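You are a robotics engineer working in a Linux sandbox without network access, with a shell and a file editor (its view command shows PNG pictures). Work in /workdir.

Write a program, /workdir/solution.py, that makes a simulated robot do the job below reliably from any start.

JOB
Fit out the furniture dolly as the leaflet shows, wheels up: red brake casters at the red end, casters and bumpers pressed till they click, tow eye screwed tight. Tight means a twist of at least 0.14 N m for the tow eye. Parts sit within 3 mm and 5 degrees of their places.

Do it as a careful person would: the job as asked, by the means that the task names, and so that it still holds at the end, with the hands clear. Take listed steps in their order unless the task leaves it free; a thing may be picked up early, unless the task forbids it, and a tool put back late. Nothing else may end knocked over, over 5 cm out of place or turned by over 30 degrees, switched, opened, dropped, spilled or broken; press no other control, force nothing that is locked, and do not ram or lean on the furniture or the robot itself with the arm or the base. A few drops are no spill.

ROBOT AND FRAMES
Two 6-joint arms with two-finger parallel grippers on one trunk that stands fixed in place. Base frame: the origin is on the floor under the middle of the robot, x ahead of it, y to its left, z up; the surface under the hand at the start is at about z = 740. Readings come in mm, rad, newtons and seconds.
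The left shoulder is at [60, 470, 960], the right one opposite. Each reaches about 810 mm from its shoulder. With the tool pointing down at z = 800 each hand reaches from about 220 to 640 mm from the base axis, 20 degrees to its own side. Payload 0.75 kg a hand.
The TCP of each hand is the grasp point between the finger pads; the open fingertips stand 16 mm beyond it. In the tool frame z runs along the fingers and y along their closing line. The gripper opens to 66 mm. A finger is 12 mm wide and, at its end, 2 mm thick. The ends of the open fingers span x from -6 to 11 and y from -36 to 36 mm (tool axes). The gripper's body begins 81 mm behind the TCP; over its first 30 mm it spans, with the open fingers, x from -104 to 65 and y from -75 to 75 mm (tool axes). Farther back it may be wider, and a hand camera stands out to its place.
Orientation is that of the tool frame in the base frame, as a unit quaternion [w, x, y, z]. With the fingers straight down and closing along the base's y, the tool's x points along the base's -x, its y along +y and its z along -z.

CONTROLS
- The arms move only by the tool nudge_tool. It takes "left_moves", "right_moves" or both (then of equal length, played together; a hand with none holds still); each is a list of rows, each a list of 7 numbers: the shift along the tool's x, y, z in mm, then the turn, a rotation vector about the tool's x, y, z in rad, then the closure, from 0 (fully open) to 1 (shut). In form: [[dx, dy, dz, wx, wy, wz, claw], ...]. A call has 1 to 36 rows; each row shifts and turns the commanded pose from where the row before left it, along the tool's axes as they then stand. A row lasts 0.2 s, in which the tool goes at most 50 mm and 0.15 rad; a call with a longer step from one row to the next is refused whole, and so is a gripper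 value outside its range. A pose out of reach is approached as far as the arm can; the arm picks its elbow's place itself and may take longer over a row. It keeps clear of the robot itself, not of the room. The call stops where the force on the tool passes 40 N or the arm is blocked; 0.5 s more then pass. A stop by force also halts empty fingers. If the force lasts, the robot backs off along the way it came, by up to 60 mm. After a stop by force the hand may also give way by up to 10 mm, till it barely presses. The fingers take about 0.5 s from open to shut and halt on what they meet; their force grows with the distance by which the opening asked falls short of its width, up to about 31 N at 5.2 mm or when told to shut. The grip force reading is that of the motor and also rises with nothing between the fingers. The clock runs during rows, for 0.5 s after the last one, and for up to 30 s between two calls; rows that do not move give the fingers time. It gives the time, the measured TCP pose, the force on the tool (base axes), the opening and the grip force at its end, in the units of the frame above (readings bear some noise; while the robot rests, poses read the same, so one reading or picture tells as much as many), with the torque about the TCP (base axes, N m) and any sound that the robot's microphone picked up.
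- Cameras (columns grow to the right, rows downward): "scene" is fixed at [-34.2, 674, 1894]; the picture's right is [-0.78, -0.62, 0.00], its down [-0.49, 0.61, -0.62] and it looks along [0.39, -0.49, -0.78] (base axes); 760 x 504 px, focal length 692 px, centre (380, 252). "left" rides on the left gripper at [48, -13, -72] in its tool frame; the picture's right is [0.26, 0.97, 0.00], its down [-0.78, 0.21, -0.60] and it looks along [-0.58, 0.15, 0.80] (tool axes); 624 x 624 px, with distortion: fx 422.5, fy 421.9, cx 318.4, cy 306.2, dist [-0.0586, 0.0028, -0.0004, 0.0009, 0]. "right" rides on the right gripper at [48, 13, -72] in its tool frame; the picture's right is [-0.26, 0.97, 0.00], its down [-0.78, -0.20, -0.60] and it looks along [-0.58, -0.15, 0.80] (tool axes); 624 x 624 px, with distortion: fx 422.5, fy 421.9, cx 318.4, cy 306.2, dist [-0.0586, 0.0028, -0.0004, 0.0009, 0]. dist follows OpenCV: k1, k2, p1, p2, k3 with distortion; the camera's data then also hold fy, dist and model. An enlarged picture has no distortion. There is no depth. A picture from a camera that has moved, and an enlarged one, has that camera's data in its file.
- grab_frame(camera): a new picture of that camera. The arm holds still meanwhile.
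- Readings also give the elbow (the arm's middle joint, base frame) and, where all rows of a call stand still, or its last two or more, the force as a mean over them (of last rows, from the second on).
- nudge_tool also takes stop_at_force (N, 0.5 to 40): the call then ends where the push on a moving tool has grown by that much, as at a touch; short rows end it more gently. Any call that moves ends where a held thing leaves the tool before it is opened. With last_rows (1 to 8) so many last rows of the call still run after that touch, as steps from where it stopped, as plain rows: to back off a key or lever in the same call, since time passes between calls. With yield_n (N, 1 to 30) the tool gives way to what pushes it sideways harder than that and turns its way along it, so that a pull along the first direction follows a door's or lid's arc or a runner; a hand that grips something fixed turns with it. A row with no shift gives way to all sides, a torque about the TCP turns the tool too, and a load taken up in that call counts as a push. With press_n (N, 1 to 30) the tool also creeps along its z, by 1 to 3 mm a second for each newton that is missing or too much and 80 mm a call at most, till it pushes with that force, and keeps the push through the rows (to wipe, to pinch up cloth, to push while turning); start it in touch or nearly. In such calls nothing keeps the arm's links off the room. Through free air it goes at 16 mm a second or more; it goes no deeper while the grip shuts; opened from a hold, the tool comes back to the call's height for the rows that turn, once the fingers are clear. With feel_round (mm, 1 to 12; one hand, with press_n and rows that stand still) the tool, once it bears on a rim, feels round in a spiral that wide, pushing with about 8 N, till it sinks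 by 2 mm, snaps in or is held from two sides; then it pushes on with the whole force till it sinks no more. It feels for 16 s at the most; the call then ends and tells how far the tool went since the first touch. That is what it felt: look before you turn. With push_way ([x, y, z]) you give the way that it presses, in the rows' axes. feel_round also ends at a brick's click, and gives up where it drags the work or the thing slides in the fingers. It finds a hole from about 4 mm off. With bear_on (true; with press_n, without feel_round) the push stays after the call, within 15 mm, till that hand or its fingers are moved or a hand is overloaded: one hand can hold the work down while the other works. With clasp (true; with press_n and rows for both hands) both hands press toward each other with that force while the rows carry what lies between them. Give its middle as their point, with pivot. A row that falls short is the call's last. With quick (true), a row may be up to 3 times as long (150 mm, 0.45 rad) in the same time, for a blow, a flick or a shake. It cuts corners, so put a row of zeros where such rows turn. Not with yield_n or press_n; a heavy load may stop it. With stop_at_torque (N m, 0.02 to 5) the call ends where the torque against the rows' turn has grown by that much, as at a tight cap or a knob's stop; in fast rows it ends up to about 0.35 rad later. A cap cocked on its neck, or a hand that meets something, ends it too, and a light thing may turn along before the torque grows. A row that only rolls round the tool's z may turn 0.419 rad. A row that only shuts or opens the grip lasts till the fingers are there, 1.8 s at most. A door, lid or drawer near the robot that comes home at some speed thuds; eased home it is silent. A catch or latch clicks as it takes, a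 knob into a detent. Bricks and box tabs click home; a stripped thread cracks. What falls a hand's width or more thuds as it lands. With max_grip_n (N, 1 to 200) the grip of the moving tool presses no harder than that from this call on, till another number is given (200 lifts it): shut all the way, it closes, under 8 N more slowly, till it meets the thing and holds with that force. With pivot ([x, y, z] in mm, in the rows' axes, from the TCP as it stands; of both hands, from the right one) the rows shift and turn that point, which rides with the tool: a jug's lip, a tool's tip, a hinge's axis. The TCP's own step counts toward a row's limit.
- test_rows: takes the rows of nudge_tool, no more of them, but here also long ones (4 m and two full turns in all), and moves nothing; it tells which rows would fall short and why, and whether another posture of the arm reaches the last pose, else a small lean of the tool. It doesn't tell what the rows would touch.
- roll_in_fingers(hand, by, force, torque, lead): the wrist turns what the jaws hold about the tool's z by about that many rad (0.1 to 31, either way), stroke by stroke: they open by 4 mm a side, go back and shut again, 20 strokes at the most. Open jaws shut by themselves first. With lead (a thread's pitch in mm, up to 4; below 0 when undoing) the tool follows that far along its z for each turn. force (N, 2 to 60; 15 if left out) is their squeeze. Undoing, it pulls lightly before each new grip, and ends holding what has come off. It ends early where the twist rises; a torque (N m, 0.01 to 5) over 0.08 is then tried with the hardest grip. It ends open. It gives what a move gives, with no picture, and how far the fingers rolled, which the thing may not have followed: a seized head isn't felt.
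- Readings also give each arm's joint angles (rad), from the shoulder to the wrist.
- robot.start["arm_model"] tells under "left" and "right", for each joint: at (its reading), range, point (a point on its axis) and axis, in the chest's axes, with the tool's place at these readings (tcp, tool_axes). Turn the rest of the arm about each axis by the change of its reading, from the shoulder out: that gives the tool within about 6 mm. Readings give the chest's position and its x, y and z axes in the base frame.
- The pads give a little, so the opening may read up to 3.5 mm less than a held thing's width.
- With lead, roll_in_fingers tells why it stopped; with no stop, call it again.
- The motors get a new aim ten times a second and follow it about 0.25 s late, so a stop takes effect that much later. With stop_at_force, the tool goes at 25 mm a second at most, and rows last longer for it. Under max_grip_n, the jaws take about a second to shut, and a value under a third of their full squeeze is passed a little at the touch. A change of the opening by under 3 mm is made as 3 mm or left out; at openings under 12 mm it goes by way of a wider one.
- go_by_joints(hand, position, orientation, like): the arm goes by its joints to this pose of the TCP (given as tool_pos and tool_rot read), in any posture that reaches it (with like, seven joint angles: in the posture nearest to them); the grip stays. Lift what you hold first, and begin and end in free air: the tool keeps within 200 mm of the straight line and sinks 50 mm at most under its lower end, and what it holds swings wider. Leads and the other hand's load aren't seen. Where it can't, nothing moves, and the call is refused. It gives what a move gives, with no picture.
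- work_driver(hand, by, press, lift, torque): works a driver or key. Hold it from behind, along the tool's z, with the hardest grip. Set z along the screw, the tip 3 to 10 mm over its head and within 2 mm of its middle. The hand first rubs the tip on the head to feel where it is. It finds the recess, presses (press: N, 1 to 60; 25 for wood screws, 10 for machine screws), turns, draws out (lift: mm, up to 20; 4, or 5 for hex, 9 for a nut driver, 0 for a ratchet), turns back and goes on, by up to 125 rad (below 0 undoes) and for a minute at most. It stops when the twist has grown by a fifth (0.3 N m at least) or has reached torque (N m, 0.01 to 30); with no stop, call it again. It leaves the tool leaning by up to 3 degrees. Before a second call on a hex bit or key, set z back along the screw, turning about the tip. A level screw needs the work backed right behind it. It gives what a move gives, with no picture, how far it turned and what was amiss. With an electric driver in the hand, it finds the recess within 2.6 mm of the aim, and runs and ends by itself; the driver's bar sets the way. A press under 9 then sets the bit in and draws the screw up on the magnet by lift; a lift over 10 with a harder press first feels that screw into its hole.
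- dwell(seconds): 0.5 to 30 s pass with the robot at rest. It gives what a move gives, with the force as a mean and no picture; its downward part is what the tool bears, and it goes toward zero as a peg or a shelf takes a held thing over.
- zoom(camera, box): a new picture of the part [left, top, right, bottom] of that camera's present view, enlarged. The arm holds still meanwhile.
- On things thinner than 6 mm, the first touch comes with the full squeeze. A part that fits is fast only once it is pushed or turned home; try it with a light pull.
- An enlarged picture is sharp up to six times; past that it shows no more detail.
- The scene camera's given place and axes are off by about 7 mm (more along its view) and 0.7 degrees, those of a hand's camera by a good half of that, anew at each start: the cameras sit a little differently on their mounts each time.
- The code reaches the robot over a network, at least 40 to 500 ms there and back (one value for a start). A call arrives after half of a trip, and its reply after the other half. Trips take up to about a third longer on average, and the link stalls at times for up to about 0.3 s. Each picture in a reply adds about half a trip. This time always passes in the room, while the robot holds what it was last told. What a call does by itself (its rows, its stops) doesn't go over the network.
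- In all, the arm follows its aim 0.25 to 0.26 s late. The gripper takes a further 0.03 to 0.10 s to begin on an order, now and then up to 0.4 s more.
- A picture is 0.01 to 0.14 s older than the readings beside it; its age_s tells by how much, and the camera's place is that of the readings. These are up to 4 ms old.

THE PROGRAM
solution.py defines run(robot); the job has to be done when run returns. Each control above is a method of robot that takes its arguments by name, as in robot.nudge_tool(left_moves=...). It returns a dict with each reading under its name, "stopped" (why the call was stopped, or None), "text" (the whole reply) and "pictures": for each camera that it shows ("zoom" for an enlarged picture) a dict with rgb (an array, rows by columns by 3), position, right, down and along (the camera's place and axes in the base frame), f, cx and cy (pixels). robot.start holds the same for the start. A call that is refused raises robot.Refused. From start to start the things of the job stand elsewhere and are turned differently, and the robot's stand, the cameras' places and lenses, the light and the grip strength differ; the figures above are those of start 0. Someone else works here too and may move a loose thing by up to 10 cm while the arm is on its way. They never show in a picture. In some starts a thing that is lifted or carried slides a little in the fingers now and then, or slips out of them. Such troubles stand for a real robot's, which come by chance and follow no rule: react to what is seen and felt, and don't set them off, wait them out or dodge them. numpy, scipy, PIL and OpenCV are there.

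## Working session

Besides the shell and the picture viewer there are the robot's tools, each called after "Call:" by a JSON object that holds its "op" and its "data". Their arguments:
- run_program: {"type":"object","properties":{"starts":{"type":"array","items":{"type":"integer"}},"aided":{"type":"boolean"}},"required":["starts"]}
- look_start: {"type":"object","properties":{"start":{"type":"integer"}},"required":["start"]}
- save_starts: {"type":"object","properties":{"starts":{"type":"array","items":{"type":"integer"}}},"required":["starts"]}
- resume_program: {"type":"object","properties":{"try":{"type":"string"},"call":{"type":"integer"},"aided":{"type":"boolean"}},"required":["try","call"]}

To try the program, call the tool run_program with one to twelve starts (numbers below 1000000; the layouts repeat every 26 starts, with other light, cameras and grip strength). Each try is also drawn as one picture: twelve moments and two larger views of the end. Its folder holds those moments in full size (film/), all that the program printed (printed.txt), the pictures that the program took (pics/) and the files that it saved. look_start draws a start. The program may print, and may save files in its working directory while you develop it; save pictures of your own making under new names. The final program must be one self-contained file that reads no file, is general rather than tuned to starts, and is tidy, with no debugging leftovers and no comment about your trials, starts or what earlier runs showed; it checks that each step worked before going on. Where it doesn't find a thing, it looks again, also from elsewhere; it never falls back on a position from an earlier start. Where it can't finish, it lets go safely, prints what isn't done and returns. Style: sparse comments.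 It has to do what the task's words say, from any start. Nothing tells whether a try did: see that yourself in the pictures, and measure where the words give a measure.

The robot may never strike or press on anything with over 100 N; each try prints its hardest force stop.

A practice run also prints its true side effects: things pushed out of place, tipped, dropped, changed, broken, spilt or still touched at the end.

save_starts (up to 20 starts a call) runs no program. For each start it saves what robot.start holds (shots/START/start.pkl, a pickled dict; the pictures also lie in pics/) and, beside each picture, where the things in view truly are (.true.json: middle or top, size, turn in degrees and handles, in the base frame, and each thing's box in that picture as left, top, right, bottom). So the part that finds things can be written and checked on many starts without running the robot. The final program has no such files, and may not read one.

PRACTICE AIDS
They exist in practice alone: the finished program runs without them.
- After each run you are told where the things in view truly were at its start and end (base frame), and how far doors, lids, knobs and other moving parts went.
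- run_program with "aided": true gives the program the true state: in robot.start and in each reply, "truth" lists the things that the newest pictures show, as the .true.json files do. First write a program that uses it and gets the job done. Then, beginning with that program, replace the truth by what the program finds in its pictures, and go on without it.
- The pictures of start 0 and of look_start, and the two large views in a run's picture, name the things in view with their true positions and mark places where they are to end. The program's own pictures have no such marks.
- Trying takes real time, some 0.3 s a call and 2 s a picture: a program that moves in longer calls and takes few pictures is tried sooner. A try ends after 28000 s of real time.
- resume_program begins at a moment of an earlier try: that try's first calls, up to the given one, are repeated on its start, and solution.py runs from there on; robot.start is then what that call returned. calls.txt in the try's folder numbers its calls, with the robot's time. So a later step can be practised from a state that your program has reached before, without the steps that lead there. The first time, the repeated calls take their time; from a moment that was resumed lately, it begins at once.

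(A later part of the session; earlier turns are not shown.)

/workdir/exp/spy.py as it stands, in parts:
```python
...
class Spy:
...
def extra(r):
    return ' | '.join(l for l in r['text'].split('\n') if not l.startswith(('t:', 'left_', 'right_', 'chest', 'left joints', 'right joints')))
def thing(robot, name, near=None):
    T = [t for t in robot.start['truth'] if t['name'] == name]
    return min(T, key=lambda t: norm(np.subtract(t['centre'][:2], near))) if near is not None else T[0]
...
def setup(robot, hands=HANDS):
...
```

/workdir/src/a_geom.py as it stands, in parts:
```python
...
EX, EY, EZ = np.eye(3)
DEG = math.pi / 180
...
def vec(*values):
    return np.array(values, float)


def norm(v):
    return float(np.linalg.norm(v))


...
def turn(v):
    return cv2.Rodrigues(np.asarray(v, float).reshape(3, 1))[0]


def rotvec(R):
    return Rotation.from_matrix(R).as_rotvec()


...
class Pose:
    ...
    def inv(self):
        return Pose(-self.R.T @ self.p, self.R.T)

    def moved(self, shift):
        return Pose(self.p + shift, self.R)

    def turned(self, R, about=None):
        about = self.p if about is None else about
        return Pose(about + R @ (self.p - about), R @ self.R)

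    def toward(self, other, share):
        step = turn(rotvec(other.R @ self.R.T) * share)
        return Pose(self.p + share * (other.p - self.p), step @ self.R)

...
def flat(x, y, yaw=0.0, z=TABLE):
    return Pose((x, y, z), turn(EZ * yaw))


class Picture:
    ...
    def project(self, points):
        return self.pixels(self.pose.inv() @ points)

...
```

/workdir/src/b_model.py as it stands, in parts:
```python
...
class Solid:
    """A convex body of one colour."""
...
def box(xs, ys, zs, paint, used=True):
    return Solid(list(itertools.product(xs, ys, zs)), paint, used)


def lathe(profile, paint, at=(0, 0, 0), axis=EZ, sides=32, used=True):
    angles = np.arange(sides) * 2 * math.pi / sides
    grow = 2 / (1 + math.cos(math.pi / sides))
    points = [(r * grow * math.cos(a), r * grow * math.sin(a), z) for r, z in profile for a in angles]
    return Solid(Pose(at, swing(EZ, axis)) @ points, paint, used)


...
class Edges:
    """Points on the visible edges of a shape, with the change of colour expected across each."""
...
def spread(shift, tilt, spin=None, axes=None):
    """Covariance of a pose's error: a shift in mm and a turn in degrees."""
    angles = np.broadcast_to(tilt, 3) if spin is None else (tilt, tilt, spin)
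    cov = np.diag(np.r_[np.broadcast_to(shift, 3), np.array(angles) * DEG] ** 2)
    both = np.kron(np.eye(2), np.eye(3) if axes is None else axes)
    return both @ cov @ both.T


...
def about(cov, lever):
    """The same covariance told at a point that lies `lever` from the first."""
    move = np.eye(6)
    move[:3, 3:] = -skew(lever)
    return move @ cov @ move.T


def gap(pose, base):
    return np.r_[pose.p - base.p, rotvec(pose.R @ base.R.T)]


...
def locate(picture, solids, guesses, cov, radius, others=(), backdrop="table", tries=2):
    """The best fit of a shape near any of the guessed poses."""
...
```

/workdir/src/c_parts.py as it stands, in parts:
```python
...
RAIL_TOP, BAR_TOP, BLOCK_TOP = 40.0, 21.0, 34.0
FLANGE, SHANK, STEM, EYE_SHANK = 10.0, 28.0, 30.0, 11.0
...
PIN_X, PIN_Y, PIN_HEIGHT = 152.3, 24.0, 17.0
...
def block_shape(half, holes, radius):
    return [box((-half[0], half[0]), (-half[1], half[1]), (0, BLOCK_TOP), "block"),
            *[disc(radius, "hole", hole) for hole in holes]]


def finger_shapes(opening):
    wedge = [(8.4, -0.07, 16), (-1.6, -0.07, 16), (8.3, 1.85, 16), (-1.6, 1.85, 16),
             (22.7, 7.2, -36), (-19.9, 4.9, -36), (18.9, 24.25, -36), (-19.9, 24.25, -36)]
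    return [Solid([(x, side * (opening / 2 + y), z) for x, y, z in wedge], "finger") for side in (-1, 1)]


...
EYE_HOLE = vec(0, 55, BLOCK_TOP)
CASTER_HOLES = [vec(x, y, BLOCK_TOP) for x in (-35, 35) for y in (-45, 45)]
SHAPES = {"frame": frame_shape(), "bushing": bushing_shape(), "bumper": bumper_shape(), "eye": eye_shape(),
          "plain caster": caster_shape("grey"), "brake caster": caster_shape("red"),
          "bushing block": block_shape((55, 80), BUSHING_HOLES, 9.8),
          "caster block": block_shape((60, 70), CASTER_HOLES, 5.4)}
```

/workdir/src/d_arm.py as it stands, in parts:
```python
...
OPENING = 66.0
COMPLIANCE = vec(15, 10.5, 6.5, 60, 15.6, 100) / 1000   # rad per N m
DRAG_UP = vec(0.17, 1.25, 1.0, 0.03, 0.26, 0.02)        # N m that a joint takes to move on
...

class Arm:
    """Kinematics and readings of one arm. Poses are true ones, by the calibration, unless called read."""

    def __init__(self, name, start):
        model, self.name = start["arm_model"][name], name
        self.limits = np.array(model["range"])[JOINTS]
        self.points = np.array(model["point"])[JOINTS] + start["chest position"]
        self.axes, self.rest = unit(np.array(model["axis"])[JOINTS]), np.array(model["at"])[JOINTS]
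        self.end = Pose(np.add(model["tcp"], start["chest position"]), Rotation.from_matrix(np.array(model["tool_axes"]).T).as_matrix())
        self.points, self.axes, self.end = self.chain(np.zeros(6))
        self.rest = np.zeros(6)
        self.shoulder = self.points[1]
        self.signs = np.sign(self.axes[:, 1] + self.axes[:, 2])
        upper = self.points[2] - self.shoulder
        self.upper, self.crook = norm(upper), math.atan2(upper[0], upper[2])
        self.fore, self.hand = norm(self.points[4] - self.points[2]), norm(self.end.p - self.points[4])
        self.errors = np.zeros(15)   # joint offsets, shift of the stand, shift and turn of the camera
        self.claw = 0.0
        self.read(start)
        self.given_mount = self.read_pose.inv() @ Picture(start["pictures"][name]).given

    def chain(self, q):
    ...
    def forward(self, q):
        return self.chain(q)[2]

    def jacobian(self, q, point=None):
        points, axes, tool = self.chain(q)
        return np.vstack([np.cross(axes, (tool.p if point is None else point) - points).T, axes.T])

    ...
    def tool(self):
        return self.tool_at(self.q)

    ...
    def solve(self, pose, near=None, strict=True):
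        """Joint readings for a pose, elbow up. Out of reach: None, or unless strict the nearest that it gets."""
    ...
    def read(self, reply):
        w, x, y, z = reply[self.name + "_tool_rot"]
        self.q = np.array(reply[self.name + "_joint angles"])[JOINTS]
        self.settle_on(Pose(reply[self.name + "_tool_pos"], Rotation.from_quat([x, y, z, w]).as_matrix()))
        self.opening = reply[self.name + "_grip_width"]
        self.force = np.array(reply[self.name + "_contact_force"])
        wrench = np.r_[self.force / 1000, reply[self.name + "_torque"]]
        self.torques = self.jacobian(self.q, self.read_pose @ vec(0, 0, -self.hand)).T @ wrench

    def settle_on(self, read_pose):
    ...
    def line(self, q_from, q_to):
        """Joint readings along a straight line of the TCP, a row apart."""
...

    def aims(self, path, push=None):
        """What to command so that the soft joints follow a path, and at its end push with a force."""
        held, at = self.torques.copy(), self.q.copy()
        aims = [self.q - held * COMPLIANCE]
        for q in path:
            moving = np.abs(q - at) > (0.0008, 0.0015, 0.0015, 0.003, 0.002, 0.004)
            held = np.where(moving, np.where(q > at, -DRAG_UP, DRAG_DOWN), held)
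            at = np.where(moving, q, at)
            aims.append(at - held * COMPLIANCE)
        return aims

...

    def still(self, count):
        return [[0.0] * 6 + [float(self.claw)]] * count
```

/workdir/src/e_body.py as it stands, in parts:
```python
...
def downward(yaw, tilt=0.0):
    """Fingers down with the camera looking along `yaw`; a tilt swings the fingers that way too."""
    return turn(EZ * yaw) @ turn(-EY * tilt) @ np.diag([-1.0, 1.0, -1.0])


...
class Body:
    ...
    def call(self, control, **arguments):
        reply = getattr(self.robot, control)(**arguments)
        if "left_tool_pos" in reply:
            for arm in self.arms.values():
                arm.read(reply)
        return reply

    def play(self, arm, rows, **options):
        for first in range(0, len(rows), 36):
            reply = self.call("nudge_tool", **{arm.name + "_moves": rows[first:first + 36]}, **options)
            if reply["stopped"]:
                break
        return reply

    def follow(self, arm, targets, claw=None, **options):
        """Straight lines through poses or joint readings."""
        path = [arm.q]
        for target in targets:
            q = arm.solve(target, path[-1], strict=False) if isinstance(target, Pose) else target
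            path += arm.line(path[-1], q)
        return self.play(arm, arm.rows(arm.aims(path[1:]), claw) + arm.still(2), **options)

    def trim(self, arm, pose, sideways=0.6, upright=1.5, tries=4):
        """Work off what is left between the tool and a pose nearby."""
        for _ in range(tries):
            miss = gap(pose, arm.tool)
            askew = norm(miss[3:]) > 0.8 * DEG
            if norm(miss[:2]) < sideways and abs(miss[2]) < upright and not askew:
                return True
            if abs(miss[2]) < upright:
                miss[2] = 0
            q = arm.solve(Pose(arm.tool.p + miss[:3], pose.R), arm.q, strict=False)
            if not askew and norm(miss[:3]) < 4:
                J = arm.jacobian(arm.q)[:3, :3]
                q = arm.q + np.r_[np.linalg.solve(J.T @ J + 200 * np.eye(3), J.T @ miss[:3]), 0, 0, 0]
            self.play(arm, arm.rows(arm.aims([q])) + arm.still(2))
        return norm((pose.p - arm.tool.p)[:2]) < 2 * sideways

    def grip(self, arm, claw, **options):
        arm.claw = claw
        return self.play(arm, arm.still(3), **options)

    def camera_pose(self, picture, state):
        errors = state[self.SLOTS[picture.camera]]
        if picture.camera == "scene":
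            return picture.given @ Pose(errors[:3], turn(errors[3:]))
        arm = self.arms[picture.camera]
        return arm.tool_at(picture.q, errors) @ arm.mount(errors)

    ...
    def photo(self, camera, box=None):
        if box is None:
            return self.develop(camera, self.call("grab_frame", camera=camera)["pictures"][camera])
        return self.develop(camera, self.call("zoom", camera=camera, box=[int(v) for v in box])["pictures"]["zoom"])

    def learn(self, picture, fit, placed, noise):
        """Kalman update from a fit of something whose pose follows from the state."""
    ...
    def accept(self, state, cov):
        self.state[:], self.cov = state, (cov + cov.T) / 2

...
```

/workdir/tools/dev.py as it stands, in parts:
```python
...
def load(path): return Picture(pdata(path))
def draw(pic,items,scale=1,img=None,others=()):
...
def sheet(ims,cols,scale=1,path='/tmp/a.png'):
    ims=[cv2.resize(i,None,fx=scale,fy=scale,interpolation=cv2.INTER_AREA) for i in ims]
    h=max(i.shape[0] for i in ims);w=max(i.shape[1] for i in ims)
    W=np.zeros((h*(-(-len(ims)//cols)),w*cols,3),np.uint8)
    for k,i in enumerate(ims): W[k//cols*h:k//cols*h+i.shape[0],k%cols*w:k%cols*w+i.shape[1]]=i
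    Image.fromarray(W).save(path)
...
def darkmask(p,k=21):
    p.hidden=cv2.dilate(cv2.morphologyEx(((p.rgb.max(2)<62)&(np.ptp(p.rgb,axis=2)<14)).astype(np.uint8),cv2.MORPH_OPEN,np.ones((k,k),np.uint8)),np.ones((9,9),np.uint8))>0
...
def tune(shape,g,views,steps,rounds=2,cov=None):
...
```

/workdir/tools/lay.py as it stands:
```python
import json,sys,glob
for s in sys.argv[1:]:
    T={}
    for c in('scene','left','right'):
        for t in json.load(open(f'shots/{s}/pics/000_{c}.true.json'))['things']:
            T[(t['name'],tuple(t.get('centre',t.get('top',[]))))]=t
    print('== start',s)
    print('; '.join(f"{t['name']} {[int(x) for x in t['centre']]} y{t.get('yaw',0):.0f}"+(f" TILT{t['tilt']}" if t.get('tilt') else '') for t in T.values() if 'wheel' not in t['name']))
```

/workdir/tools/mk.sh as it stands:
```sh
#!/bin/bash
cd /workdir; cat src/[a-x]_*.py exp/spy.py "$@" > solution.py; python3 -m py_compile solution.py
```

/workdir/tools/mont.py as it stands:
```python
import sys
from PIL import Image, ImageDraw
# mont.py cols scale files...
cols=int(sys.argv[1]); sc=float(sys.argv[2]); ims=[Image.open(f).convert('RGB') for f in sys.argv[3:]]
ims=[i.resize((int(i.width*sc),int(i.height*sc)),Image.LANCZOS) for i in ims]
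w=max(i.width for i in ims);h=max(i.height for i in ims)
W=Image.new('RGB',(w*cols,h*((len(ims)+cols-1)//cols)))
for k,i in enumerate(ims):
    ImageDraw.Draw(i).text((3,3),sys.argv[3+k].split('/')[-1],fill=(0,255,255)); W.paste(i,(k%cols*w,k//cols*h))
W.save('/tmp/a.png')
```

View /workdir/runs/005_start12/film.png

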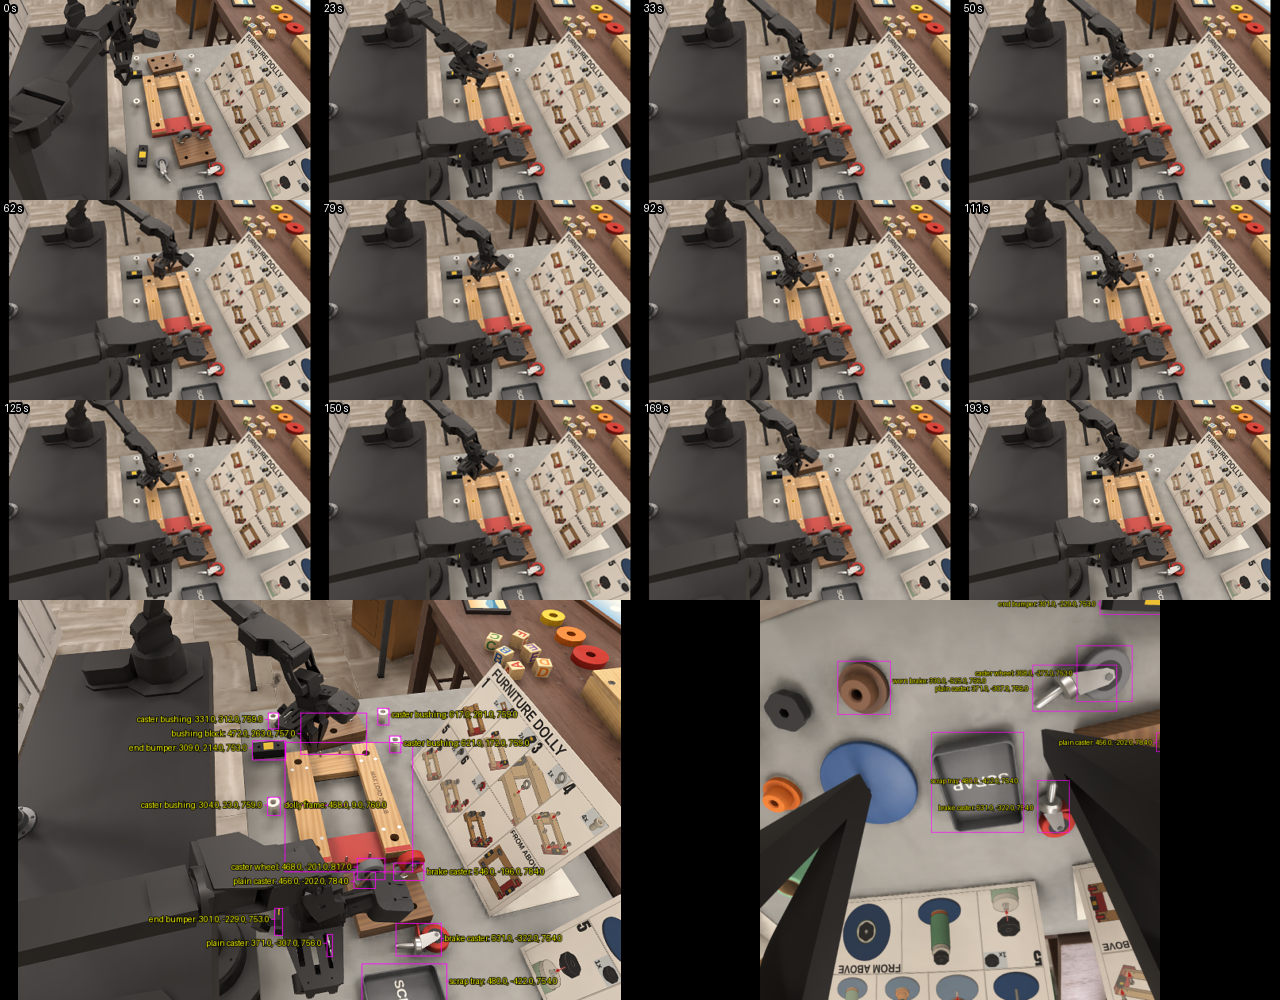

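```bash
cd /workdir; python3 - <<'E'
import re
s=open('src/d_arm.py').read()
a=s.index('COMPLIANCE =');b=s.index('class Arm')
s=s[:a]+'''STIFFNESS = vec(70, 220, 250, 50, 60, 10)           # N m per rad
LAG_RISING = vec(-3, -15, -9, -3, -6, -4) / 1000    # reading less aim, of a joint that has just moved that way
LAG_FALLING = vec(3, 28, 7, 4, 5, 5) / 1000
SLACK = vec(1, 2, 2, 2, 2, 4) / 1000                # smaller moves of a joint are not tried


'''+s[b:]
s=s.replace('''        self.read(start)
''','''        self.read(start)
        self.aim, self.push = self.q - (LAG_RISING + LAG_FALLING) / 2, np.zeros(6)
''')
s=s.replace('''        self.force = np.array(reply[self.name + "_contact_force"])
        wrench = np.r_[self.force / 1000, reply[self.name + "_torque"]]
        self.torques = self.jacobian(self.q, self.read_pose @ vec(0, 0, -self.hand)).T @ wrench
''','''        self.force = np.array(reply.get(self.name + "_mean force", reply[self.name + "_contact_force"]))
        self.torque = np.array(reply[self.name + "_torque"])
''')
a=s.index('    def aims(');b=s.index('    def still')
s=s[:a]+'''    def rows(self, path, force=None, point=None):
        """Rows that lead the soft joints along a path of readings and then push with a force at a point."""
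        aims, at = [self.aim + self.push], self.q
        self.run = np.zeros(6)
        self.push = np.zeros(6) if force is None else self.jacobian(self.q, point)[:3].T @ force / 1000 / STIFFNESS
        for q in path:
            step = np.where(np.abs(q - at) > SLACK, q - at, 0)
            self.aim = np.where(step != 0, q - np.where(step > 0, LAG_RISING, LAG_FALLING), self.aim)
            self.run = step + self.run * (self.run * step >= 0)
            at = at + step
            aims.append(self.aim + self.push)
        poses, rows = [self.forward(q) for q in aims], []
        for a, b in zip(poses, poses[1:]):
            parts = math.ceil(max(norm(b.p - a.p) / 48, norm(rotvec(a.R.T @ b.R)) / 0.145, 1))
            for k in range(parts):
                step = a.toward(b, k / parts).inv() @ a.toward(b, (k + 1) / parts)
                rows.append([*map(float, step.p), *map(float, rotvec(step.R)), float(self.claw)])
        return rows

    def rested_freely(self):
        """After a move through free air the readings tell where the aim lies."""
        lag = np.clip(self.q - self.aim, LAG_RISING, LAG_FALLING)
        edge = np.where(self.run > 0, LAG_RISING, LAG_FALLING)
        self.aim = self.q - np.where(np.abs(self.run) > 3 * SLACK, 0.6 * edge + 0.4 * lag, lag)

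'''+s[b:]
open('src/d_arm.py','w').write(s)
s=open('src/e_body.py').read()
a=s.index('    def play(');b=s.index('    def camera_pose')
s=s[:a]+'''    def play(self, arm, rows, **options):
        for first in range(0, len(rows), 36):
            reply = self.call("nudge_tool", **{arm.name + "_moves": rows[first:first + 36]}, **options)
            if reply["stopped"]:
                arm.aim, arm.push, arm.run = arm.q.copy(), np.zeros(6), np.zeros(6)
                break
        return reply

    def follow(self, arm, targets, claw=None, free=True, **options):
        """Straight lines through poses or joint readings."""
        path = [arm.q]
        for target in targets:
            q = arm.solve(target, path[-1], strict=False) if isinstance(target, Pose) else target
            path += arm.line(path[-1], q)
        arm.claw = arm.claw if claw is None else claw
        reply = self.play(arm, arm.rows(path[1:]) + arm.still(1), **options)
        if free:
            arm.rested_freely()
        return reply

    def trim(self, arm, pose, point=(0, 0, 12), sideways=0.8, upright=1.5, tries=4):
        """Work off what is left between the tool and a pose nearby, as seen at a point that rides with the tool."""
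        for attempt in range(tries + 1):
            at = arm.tool @ point
            miss = np.r_[pose @ point - at, gap(pose, arm.tool)[3:]]
            if norm(miss[:2]) < sideways and abs(miss[2]) < upright and norm(miss[3:]) < 1.2 * DEG:
                return True
            if attempt < tries:
                weights = vec(1, 1, 0.8 / upright, 35, 35, 35)
                J = arm.jacobian(arm.q, at) * weights[:, None]
                options = []
                for used in ([0, 1, 2, 3, 4, 5], [0, 2, 3, 4, 5], [0, 3, 4, 5], [3, 4, 5]):
                    step = np.zeros(6)
                    step[used] = np.linalg.solve(J[:, used].T @ J[:, used] + 30 * np.eye(len(used)), J[:, used].T @ (miss * weights))
                    options.append((norm(J @ step - miss * weights) ** 2 + 0.35 * len(used), step))
                self.play(arm, arm.rows([arm.q + min(options, key=lambda option: option[0])[1]]) + arm.still(1))
                arm.rested_freely()
        return False

    def grip(self, arm, claw, **options):
        arm.claw = claw
        return self.play(arm, arm.still(3), **options)

'''+s[b:]
open('src/e_body.py','w').write(s)
E
cat >> exp/spy.py <<'E'
def tp(t):
    """pose of an upright thing from truth"""
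    dz = {'caster bushing': 9, 'end bumper': -13, 'tow eye': -14.5, 'plain caster': -10, 'brake caster': -10, 'bushing block': -17, 'caster block': -17, 'dolly frame': -20}[t['name']]
    P = flat(*t['centre'][:2], t['yaw'] * DEG, t['centre'][2] + dz)
    return P @ Pose((-9.5, 0, 0)) if t['name'] == 'brake caster' else P
def tell(robot, *names):
    print('   TRUTH', [(t['name'], t['centre'], t.get('yaw'), t.get('tilt')) for t in robot.truth if any(n in t['name'] for n in names)])
def d6(g): return '%s %s' % (g[:3], g[3:] / DEG)
def keep(p, items, name, others=()):
    img = np.clip(p.rgb, 0, 255).astype(np.uint8).copy()
    for solids, pose in items:
        for x, y in np.rint(Edges(p, solids, pose, others, 5.0).pixels).astype(int): img[max(y, 0):y + 2, max(x, 0):x + 2] = (0, 255, 0)
    cv2.imwrite(name + '.jpg', img[..., ::-1])
def fingers(p): return (finger_shapes(p.opening), p.tool)
def see(b, h, kind, guess, others=(), radius=40):
    p = b.photo(h); f = locate(p, SHAPES[kind], [guess], spread((6, 6, 1.5), .7, 8), radius, others)
    keep(p, [(SHAPES[kind], f.pose)], 'v%03d' % b.robot.n, others)
    print('see', kind, '%.2f %d' % (f.score, f.count), d6(gap(f.pose, guess))); return f.pose
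def see_held(b, h, kind, held, frame=False, p=None):
    p = p or b.photo(h); P = p.tool @ held
    cov = about(spread((2, .4, 2), (1, 4, 1.5), axes=p.tool.R), P.p - p.tool @ vec(3, 0, 10))
    f = locate(p, SHAPES[kind], [P], cov, 20, backdrop=None)
    new = p.tool.inv() @ f.pose; items = [(SHAPES[kind], f.pose)]
    print('held', kind, '%.2f %d' % (f.score, f.count), d6(gap(new, held)), 'opening', p.opening)
    if frame:
        F = b.frame; cov = about(spread(4, 1), F.p - p.pose.p)
        fit = locate(p, SHAPES['frame'], [F], cov, 20, items)
        st, cv, su = b.learn(p, fit, lambda s: flat(*s[36:]), about(spread(0.5, 0.15), F.p - p.tool.p))
        g = gap(F @ fit.pose.inv() @ p.tool, p.tool); print('  frame %.2f %d su %.1f' % (fit.score, fit.count, su), 'tool err', d6(g))
        items.append((SHAPES['frame'], fit.pose)); b.seen = F @ fit.pose.inv() @ f.pose
        if fit.score > .4: b.accept(st, cv)
    keep(p, items, 'v%03d' % b.robot.n)
    return new
def pick(b, h, kind, P, grasp, others=(), wide=0):
    a = b.arms[h]; T = P @ grasp
    b.follow(a, [Pose(a.tool.p * (1, 1, 0) + EZ * max(a.tool.p[2], 900), a.tool.R), a.solve(Pose(T.p * (1, 1, 0) + EZ * 900, T.R)), T.moved(-T.R[:, 2] * 55)], 0)
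    P2 = see(b, h, kind, P, others); P = Pose(P2.p, P.R) if kind == 'bushing' else P2; T = P @ grasp
    b.follow(a, [T.moved(-T.R[:, 2] * 20), T], wide); n = b.robot.n; b.trim(a, T, sideways=1.2); print('trim', b.robot.n - n, d6(gap(a.tool, T)))
    held = a.tool.inv() @ P; r = b.grip(a, 1); print('grip', a.opening, r[h + '_grip_force'], extra(r))
    held.p[1] = 0
    b.follow(a, [T.moved(EZ * 45)]); return see_held(b, h, kind, held)
def creep(b, a, held, goal, forces, step=3., floor=-2):
    up = goal.R[:, 2]; k = 0; last = None
    for it in range(40):
        part = a.tool @ held; height = (goal.inv() @ part.p)[2]
        if last is not None and last - height < .6: k += 1
        if k >= len(forces): break
        last = height
        want = goal.moved(up * max(height - (step if k == 0 else 1), floor)) @ held.inv()
        r = b.play(a, a.rows([a.solve(want, a.q, strict=False)], -up * forces[k], part.p) + a.still(3))
        print('   creep f', forces[k], d6(gap(a.tool @ held, goal)), 'F', a.force, a.opening, extra(r)[:200])
        if r['stopped']: break
def put(b, h, kind, held, goal, tip, forces):
    a = b.arms[h]; T = goal @ held.inv()
    b.follow(a, [Pose(a.tool.p * (1, 1, 0) + EZ * 900, a.tool.R), a.solve(Pose(T.p * (1, 1, 0) + EZ * 900, T.R)), T.moved(EZ * (tip + 12))])
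    F0 = b.frame; held = see_held(b, h, kind, held, True); goal = b.frame @ F0.inv() @ goal
    T = (goal @ held.inv()).moved(EZ * (tip + 3)); pt = held @ vec(0, 0, -tip)
    b.follow(a, [T]); n = b.robot.n; b.trim(a, T, pt); print('trim', b.robot.n - n, d6(gap(a.tool @ held, goal)))
    held = see_held(b, h, kind, held, True); print('  seen', d6(gap(b.seen, goal)))
    creep(b, a, held, goal, forces)
    held = see_held(b, h, kind, held, True); print('  seen', d6(gap(b.seen, goal)))
    b.play(a, a.rows([a.q]) + a.still(2)); r = b.grip(a, max(0, 1 - (a.opening + 16) / 66)); print('open', extra(r))
    b.follow(a, [a.tool.moved(-a.tool.R[:, 2] * 45)]); see(b, h, kind, goal, [(SHAPES['frame'], b.frame)], 15)
def grasp(z, yaw=0, tilt=0, x=0, depth=11):
    R = downward(yaw, tilt); return Pose(vec(x, 0, z) - R @ vec(3, 0, depth), R)
E
cat > exp/e2.py <<'E'
def run(robot):
    robot = Spy(robot); b = setup(robot); a = b.arms['left']; F = b.frame
    P = tp(thing(robot, 'end bumper', (309, 214)))
    held = pick(b, 'left', 'bumper', P, grasp(15, 90 * DEG)); tell(robot, 'bumper')
    put(b, 'left', 'bumper', held, b.frame @ Pose((-PIN_X, 0, BAR_TOP)), PIN_HEIGHT, [0, 3, 6, 10, 15, 20, 25, 29]); tell(robot, 'bumper', 'frame')
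    P = tp(thing(robot, 'caster bushing', (331, 312))); P = Pose(P.p)
    held = pick(b, 'left', 'bushing', P, grasp(6)); tell(robot, 'bushing')
    put(b, 'left', 'bushing', held, Pose(b.frame @ vec(-125, -82.5, 40)), SHANK, [0, 3, 6, 10, 15, 20]); tell(robot, 'bushing', 'frame')
    P = tp(thing(robot, 'caster bushing', (304, 23))); P = Pose(P.p)
    held = pick(b, 'left', 'bushing', P, grasp(6, -60 * DEG, 35 * DEG)); tell(robot, 'bushing')
    put(b, 'left', 'bushing', held, Pose(b.frame @ vec(125, -82.5, 40)), SHANK, [0, 3, 6, 10, 15, 20]); tell(robot, 'bushing', 'frame')
    b.follow(a, [a.tool.moved(EZ * 60), a.solve(Pose((330, 400, 980), downward(0)))])
    P = tp(thing(robot, 'brake caster', (546, -196))); blk = tp(dict(name='caster block', centre=[496, -234, 757], yaw=-86))
    held = pick(b, 'right', 'brake caster', P, grasp(18, 0, 0, 0), [(SHAPES['caster block'], blk)], .3); tell(robot, 'caster')
    put(b, 'right', 'brake caster', held, b.frame @ Pose((125, -82.5, 50), turn(EZ * 90 * DEG)), STEM, [0, 3, 6, 10, 15, 20, 25, 29]); tell(robot, 'caster', 'frame')
E
python3 tools/lay.py 12; tools/mk.sh exp/e2.py
```

```text
== start 12
dolly frame [458, 9, 760] y-89; caster bushing [617, 281, 759] y86; caster bushing [304, 23, 759] y29; caster bushing [621, 172, 759] y42; caster bushing [331, 312, 759] y151; plain caster [456, -202, 784] y4; plain caster [371, -307, 756] y25 TILT93; brake caster [546, -196, 784] y4; brake caster [531, -322, 754] y82 TILT91; end bumper [309, 214, 753] y-92; end bumper [301, -229, 753] y-11; tow eye [526, 272, 789] y-80; bushing block [472, 263, 757] y-80
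```

```bash
cd /workdir; python3 tools/lay.py 0 1 2 3 4 5 6 7 8 9 10 11 | grep -o '== start.*\|[a-z]* caster \[[^;]*\|caster block[^;]*' | tr '\n' ';' | sed 's/== /\n/g'; ls runs/004_start12/pics | grep png | tr '\n' ' '
```

```text
start 0;plain caster [455, -199, 784] y19;plain caster [512, -322, 756] y61 TILT93;brake caster [540, -170, 784] y19;brake caster [562, -236, 784] y19;caster block [502, -220, 757] y-71;
start 1;plain caster [487, -229, 784] y-17;plain caster [466, -296, 784] y-17;brake caster [572, -256, 784] y-17;brake caster [551, -323, 784] y-17;
start 2;plain caster [414, -226, 784] y6;plain caster [421, -296, 784] y6;brake caster [525, -120, 754] y28 TILT91;brake caster [546, -297, 755] y109 TILT91;caster block [455, -257, 757] y-84;
start 3;plain caster [504, -146, 784] y-3;plain caster [500, -216, 784] y-3;brake caster [593, -151, 784] y-3;brake caster [590, -221, 784] y-3;
start 4;plain caster [536, -241, 784] y27;plain caster [568, -303, 784] y27;brake caster [616, -200, 784] y27;brake caster [648, -263, 784] y27;
start 5;plain caster [572, -292, 784] y-13;plain caster [507, -371, 756] y-12 TILT93;brake caster [660, -312, 784] y-13;brake caster [618, -404, 779] y88 TILT3;
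start 6;plain caster [462, -142, 784] y23;plain caster [489, -207, 784] y23;brake caster [545, -108, 784] y23;brake caster [572, -172, 784] y23;
start 7;plain caster [451, -139, 784] y4;plain caster [466, -240, 784] y41 TILT4;brake caster [644, -162, 754] y-41 TILT91;brake caster [544, -254, 755] y71 TILT92;caster block [491, -171, 757] y-86;
start 8;plain caster [575, -135, 784] y-19;plain caster [552, -201, 784] y-19;brake caster [659, -164, 784] y-19;brake caster [636, -230, 784] y-19;
start 9;plain caster [441, -190, 784] y4;plain caster [446, -260, 784] y4;brake caster [531, -184, 784] y4;brake caster [535, -254, 784] y4;caster block [481, -223, 757] y-86;
start 10;plain caster [487, -244, 784] y5;plain caster [488, -378, 756] y-107 TILT93;brake caster [576, -236, 784] y5;brake caster [582, -306, 784] y5;caster block [527, -276, 757] y-85;
start 11;plain caster [443, -105, 784] y0;plain caster [348, -207, 756] y92 TILT93;brake caster [532, -105, 784] y0;brake caster [623, -245, 754] y-41 TILT91;caster block [480, -140, 757] y-90;000_left.png 000_right.png 000_scene.png 006_left.png 010_left.png 014_left.png 018_left.png 021_left.png 025_left.png 029_left.png 032_left.png 036_left.png 040_left.png 044_left.png 048_left.png 052_left.png 057_right.png 061_right.png 065_right.png 069_right.png 073_right.png 077_right.png 080_right.png 084_right.png 088_right.png 091_right.png 095_right.png 099_right.png 102_right.png 106_right.png 109_right.png 113_right.png 116_right.png 119_zoom.png 120_zoom.png 121_zoom.png 122_zoom.png 
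```

```bash
cd /workdir; cat exp/views.py | cut -c1-250; python3 tools/mont.py 5 0.45 runs/004_start12/pics/0[5-9]*right.png runs/004_start12/pics/1*right.png
```

```text
def run(robot):
    x=X(robot)
    T=robot.start['truth']
    x.go('left',[330,400,1000],ori(0)); x.go('right',[330,-450,1000],ori(0))
    def look(h,P,views):
        for dz,yaw,t,back in views:
            R=ori(yaw,t); p=np.array(P)+[0,0,dz]+rv([0,0,np.radians(yaw)])@[back,0,0]
            x.go(h,[*p[:2],max(p[2],900)],R,quiet=True); x.go(h,p,R,still=2); x.pic(h)
    look('left',[331,312,778],[(60,0,0,0),(45,0,10,-50),(45,-90,0,-60),(25,-45,0,0)])
    look('left',[309,214,766],[(60,0,0,0),(50,-90,0,-60),(50,-45,0,-60),(25,0,0,0)])
    look('left',[526,272,814],[(50,0,0,0),(40,0,10,-70),(40,-80,0,-70),(40,-45,10,-70),(25,10,0,0)])
    x.go('left',[330,400,1000],ori(0))
    look('right',[371,-290,770],[(90,0,0,0),(60,0,-20,30),(60,90,0,-40),(60,-90,0,-40),(60,0,0,-50)])
    look('right',[531,-322,770],[(110,0,0,0),(80,0,-20,30),(80,90,0,-50),(80,-45,0,-40)])
    look('right',[460,-202,842],[(50,0,0,0),(40,90,10,-80),(30,0,10,-80),(30,45,10,-80)])
    look('right',[546,-196,842],[(50,0,0,0),(40,90,10,-80),(30,60,10,-80),(30,-60,10,-80)])
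    x.go('right',[300,-650,1000],ori(0))
    x.zoom_at([371,-307,756],42)
    x.zoom_at([531,-322,756],42)
    x.zoom_at([500,-200,790],42)
    x.zoom_at([526,272,790],42)
```

View /tmp/a.png

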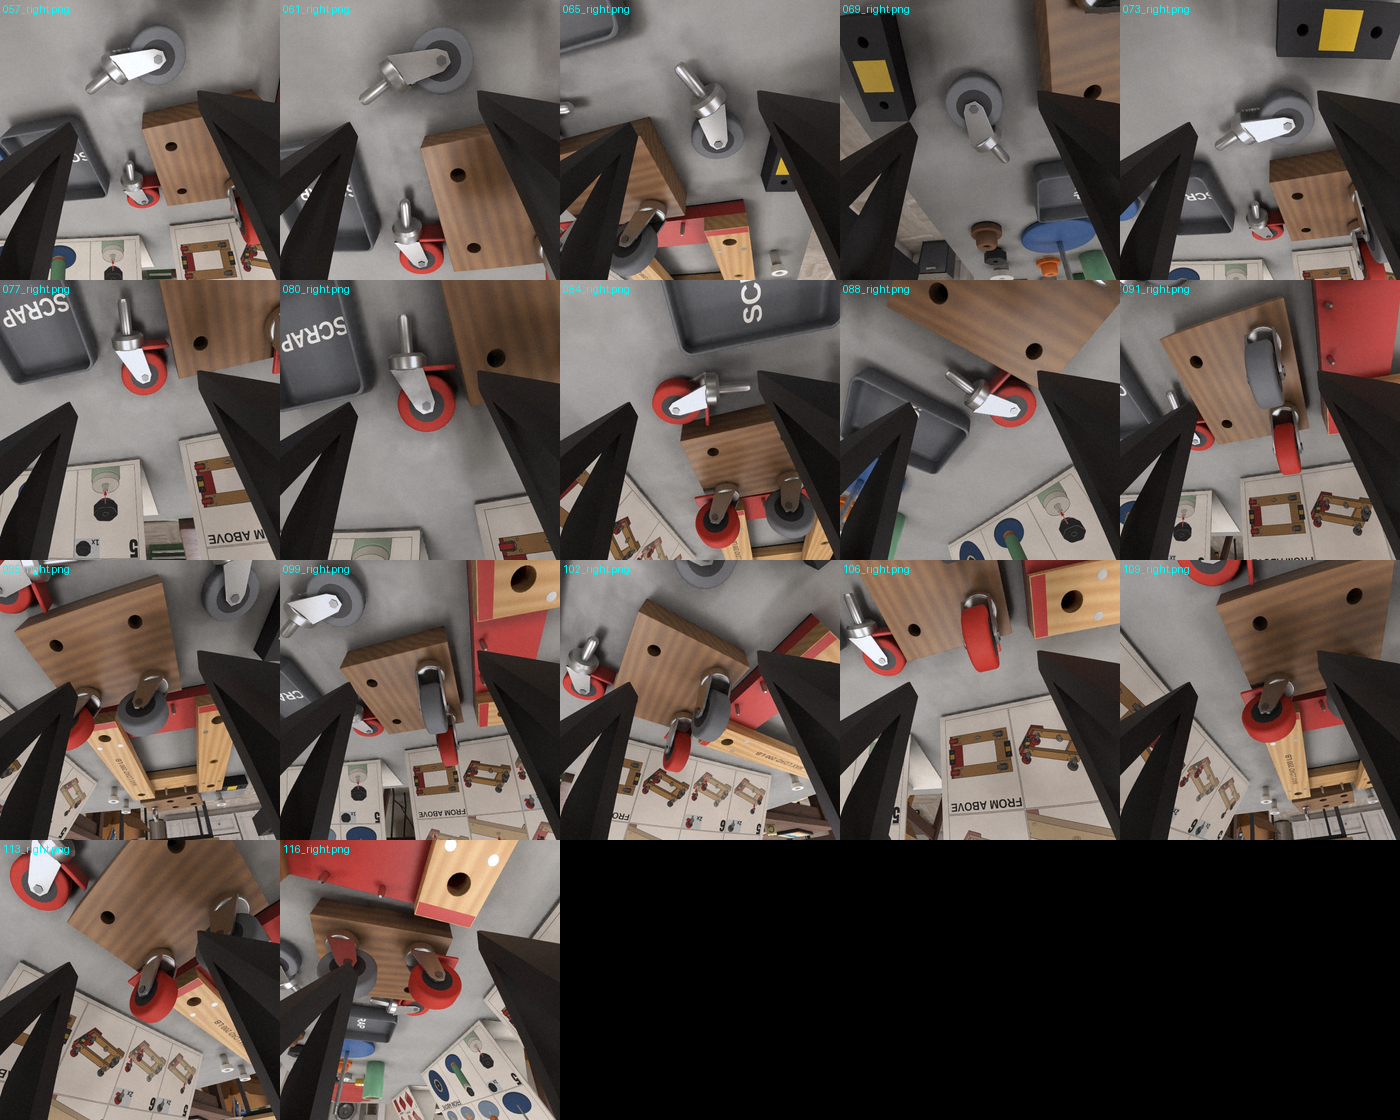

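```bash
cd /workdir; cat > /tmp/t3.py <<'E'
exec(open('/workdir/tools/dev.py').read())
P0=flat(498,-234,-86*DEG)
views=[]
for n in ('091','095','102','109','099','084'):
    p=load(f'runs/004_start12/pics/{n}_right'); darkmask(p)
    S=[box((-60,60),(-70,70),(0,34),'block')]
    f=locate(p,S,[P0.turned(turn(p.pose.R[:,2]*a*DEG),p.pose.p) for a in(-3,0,3)],about(spread(10,3),P0.p-p.pose.p),60,tries=4); print(n,f.score,f.count,f.pose.p); views.append([p,f.pose,()])
g=tune(lambda g:block_shape((60,70),[vec(g['x'],y,34) for y in(-g['y'],g['y'])],g['r']),dict(x=35,y=42.5,r=5.4),views,dict(y=1,x=.6,r=.3),2)
S=block_shape((60,70),[vec(x,y,34) for x in (-g['x'],g['x']) for y in(-g['y'],g['y'])],g['r'])
sheet([draw(p,[(S,P)]) for p,P,o in views],3,.75)
E
python3 /tmp/t3.py
```

```text
091 0.8117893842043394 238.50372107923494 [ 495.33 -230.02  744.15]
095 0.7808687126752069 224.42166802285442 [ 504.94 -227.37  748.71]
102 0.8286577829861465 191.41994786979984 [ 501.42 -233.72  747.46]
109 0.8067444164599298 204.7517328975302 [ 505.09 -223.73  748.87]
099 0.7589990232683247 171.0783798446804 [ 492.42 -234.75  742.2 ]
084 0.6302266452928743 104.49157778955856 [ 509.53 -223.26  750.7 ]
{'x': 35.48, 'y': 39.9, 'r': 6.33}
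{'x': 35.28, 'y': 40.05, 'r': 6.22}
```

View /tmp/a.png

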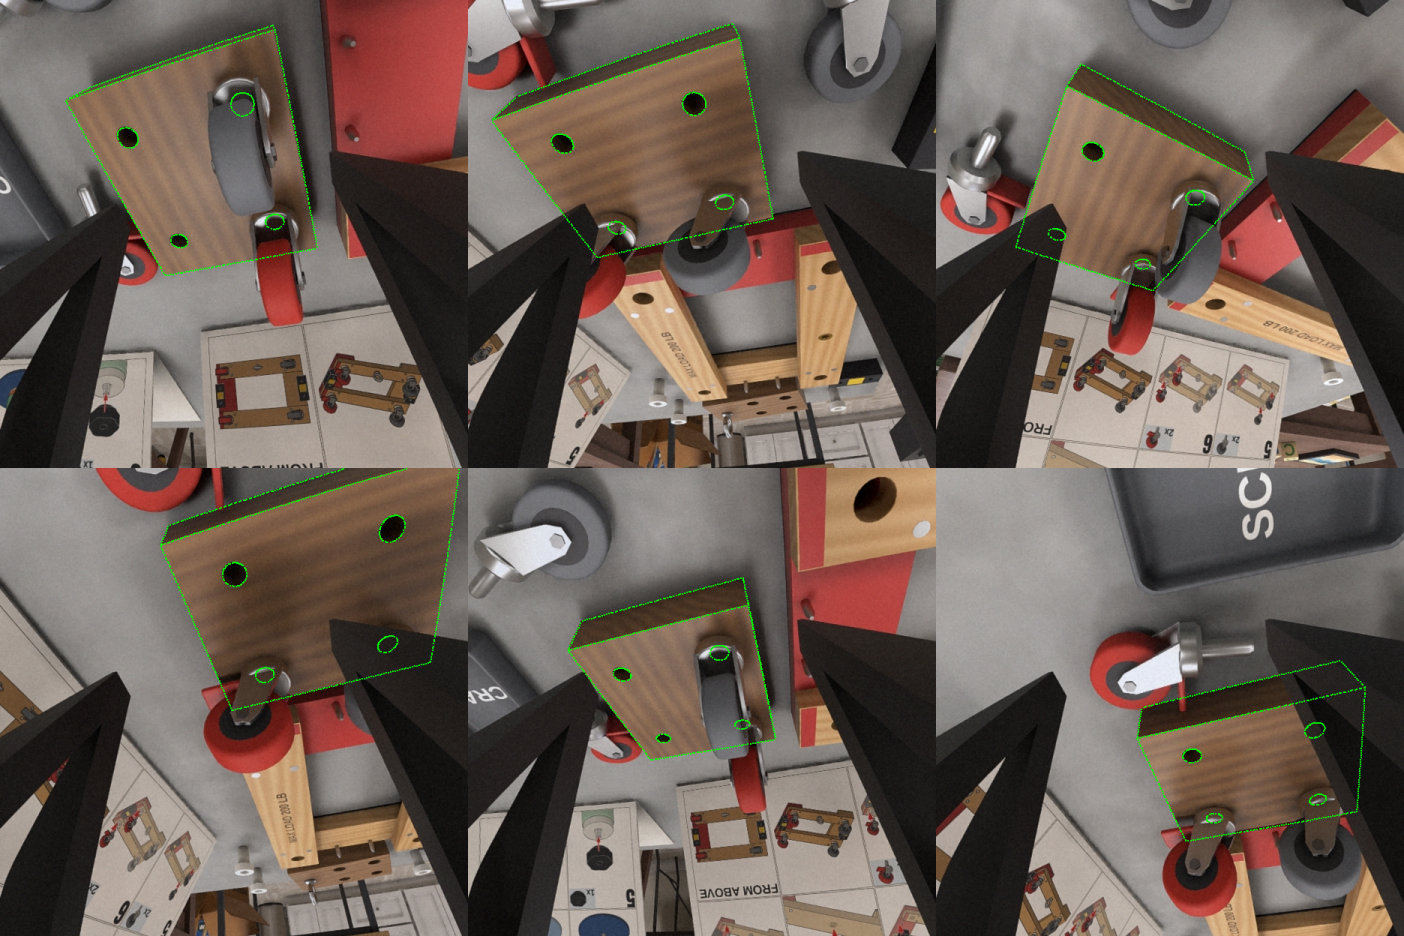

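```bash
cd /workdir; sed -i 's/for y in (-45, 45)\]/for y in (-40, 40)]/; s/CASTER_HOLES, 5.4/CASTER_HOLES, 6.2/' src/c_parts.py; cat > /tmp/t3.py <<'E'
exec(open('/workdir/tools/dev.py').read())
def shape(g,paint='red'):
    A=vec(g['trail'],0,g['h']);R=g['R']
    tread = [(R-2.5, -9), (R-.75, -8.25), (R, -6.5), (R, 6.5), (R-.75, 8.25), (R-2.5, 9)]
    plate = [(g['p0'], 12), (g['p1'], 12)] + [(A[0] + g['pr'] * math.cos(a), A[2] + g['pr'] * math.sin(a)) for a in np.arange(5) * math.pi / 4]
    c=g['c'];s=g['s']
    solids = [lathe(tread, paint, A, EY), lathe([(g['hub'], -9.2), (g['hub'], 9.2)], "hub", A, EY),
              lathe([(c-2, 0), (c, 2), (c, 10), (c-2, 12)], "steel"),
              lathe([(s-1.8, -g['L']), (s, 3 - g['L']), (s, 0)], "steel", sides=16)]
    solids += [Solid([(x, side * y, z) for x, z in plate for y in (10.8, 12.8)], "steel") for side in (-1, 1)]
    return solids + [box((12, g['px']), (-10.5, 10.5), (g['z0'], g['z1']), "red")] * (paint == "red")
g=dict(trail=13,h=43,R=25,p0=-13.5,p1=13.2,pr=7.6,hub=15,c=16,s=4.8,L=30,px=39.5,z0=12.4,z1=15.7)
views=[]
for n in ('077','080','084','088'):
    p=load(f'runs/004_start12/pics/{n}_right'); darkmask(p)
    G=[]
    for y in (-12,-6,0,6,12):
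        R=turn(EZ*(82+y)*DEG)@turn(EX*90*DEG); G.append(Pose(vec(531,-322,754)-R@vec(12,0,10),R))
    f=locate(p,shape(g),G,spread(8,3,5),70,tries=4); print(n,f.score,f.count,f.pose.p); views.append([p,f.pose,()])
g=tune(shape,g,views,dict(trail=.5,h=.4,p0=.4,p1=.4,pr=.4,hub=.3,c=.3,s=.2,L=.4,px=.4,z0=.3,z1=.3),3,spread(3,1.5,3))
ims=[]
for p,P,o in views:
    im=draw(p,[(shape(g),P)],3);x,y=(p.project(P@vec(5,0,18))*3).astype(int);im=np.pad(im,((300,300),(300,300),(0,0)));ims.append(im[y:y+600,x:x+600])
sheet(ims,2,1)
E
python3 /tmp/t3.py
```

```text
077 0.8215519612469958 185.01350167282345 [ 522.95 -328.98  759.8 ]
080 0.7894913803747196 210.79419856005012 [ 525.34 -330.89  758.2 ]
084 0.909734291593536 203.78048131695206 [ 528.38 -326.26  763.67]
088 0.727484839203524 155.82725255739484 [ 516.96 -331.92  758.37]
{'trail': 12.89, 'h': 43.03, 'R': 25, 'p0': -13.68, 'p1': 13.34, 'pr': 7.75, 'hub': 15.03, 'c': 15.97, 's': 4.28, 'L': 30.15, 'px': 39.47, 'z0': 11.78, 'z1': 15.79}
{'trail': 12.77, 'h': 43.0, 'R': 25, 'p0': -13.64, 'p1': 13.39, 'pr': 7.79, 'hub': 15.09, 'c': 16.06, 's': 4.22, 'L': 30.73, 'px': 39.35, 'z0': 11.58, 'z1': 15.7}
{'trail': 12.66, 'h': 42.97, 'R': 25, 'p0': -13.52, 'p1': 13.41, 'pr': 7.82, 'hub': 15.1, 'c': 16.09, 's': 4.06, 'L': 31.07, 'px': 39.36, 'z0': 11.41, 'z1': 15.6}
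```

View /tmp/a.png

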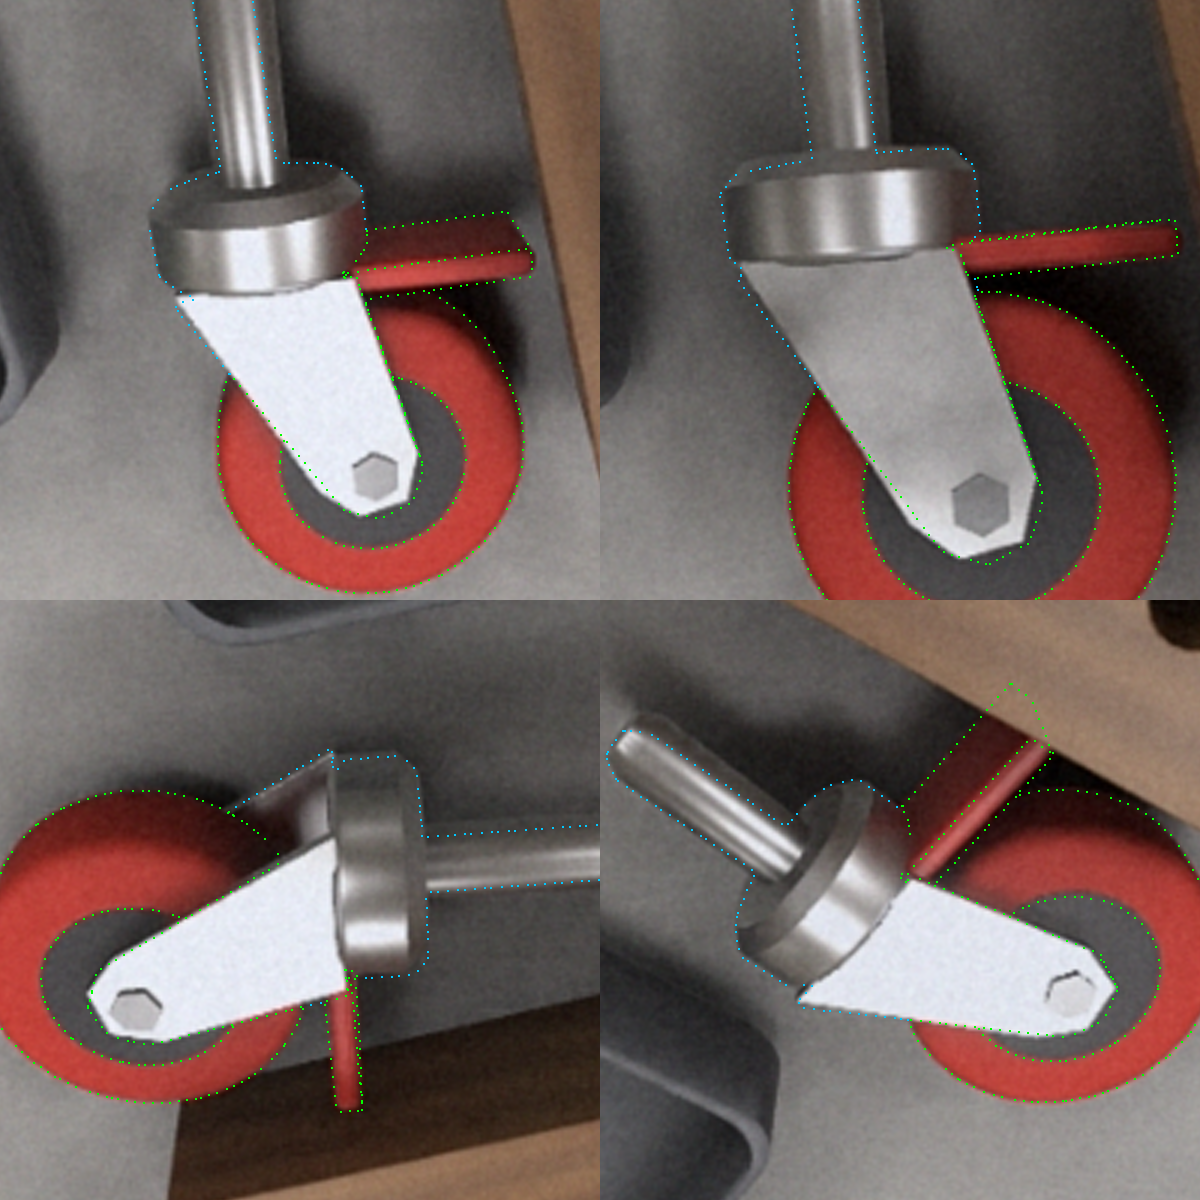

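```bash
cd /workdir; sed -i "s/^g=dict(trail=13.*/g=dict(trail=14,h=43,R=25,p0=-13.5,p1=13.5,pr=7.4,hub=15,c=16,s=5,L=30,px=40,z0=12,z1=15.5)/; s/dict(trail=.5,h=.4,p0=.4,p1=.4,pr=.4,hub=.3,c=.3,s=.2,L=.4,px=.4,z0=.3,z1=.3),3/dict(h=.3,p0=.4,p1=.4,pr=.4,px=.4,z0=.3,z1=.3),2/" /tmp/t3.py; python3 /tmp/t3.py
```

```text
077 0.824427298702302 189.28850778204855 [ 522.74 -328.87  759.16]
080 0.8127573818830296 217.65642686827533 [ 525.06 -330.94  758.41]
084 0.9122263864318091 210.54184998846154 [ 528.15 -326.45  763.65]
088 0.7334063537080083 157.24232223499698 [ 516.52 -331.73  758.61]
{'trail': 14, 'h': 43.05, 'R': 25, 'p0': -14.07, 'p1': 13.69, 'pr': 7.67, 'hub': 15, 'c': 16, 's': 5, 'L': 30, 'px': 39.84, 'z0': 11.5, 'z1': 15.6}
{'trail': 14, 'h': 43.06, 'R': 25, 'p0': -13.78, 'p1': 13.59, 'pr': 7.75, 'hub': 15, 'c': 16, 's': 5, 'L': 30, 'px': 39.82, 'z0': 11.31, 'z1': 15.53}
```

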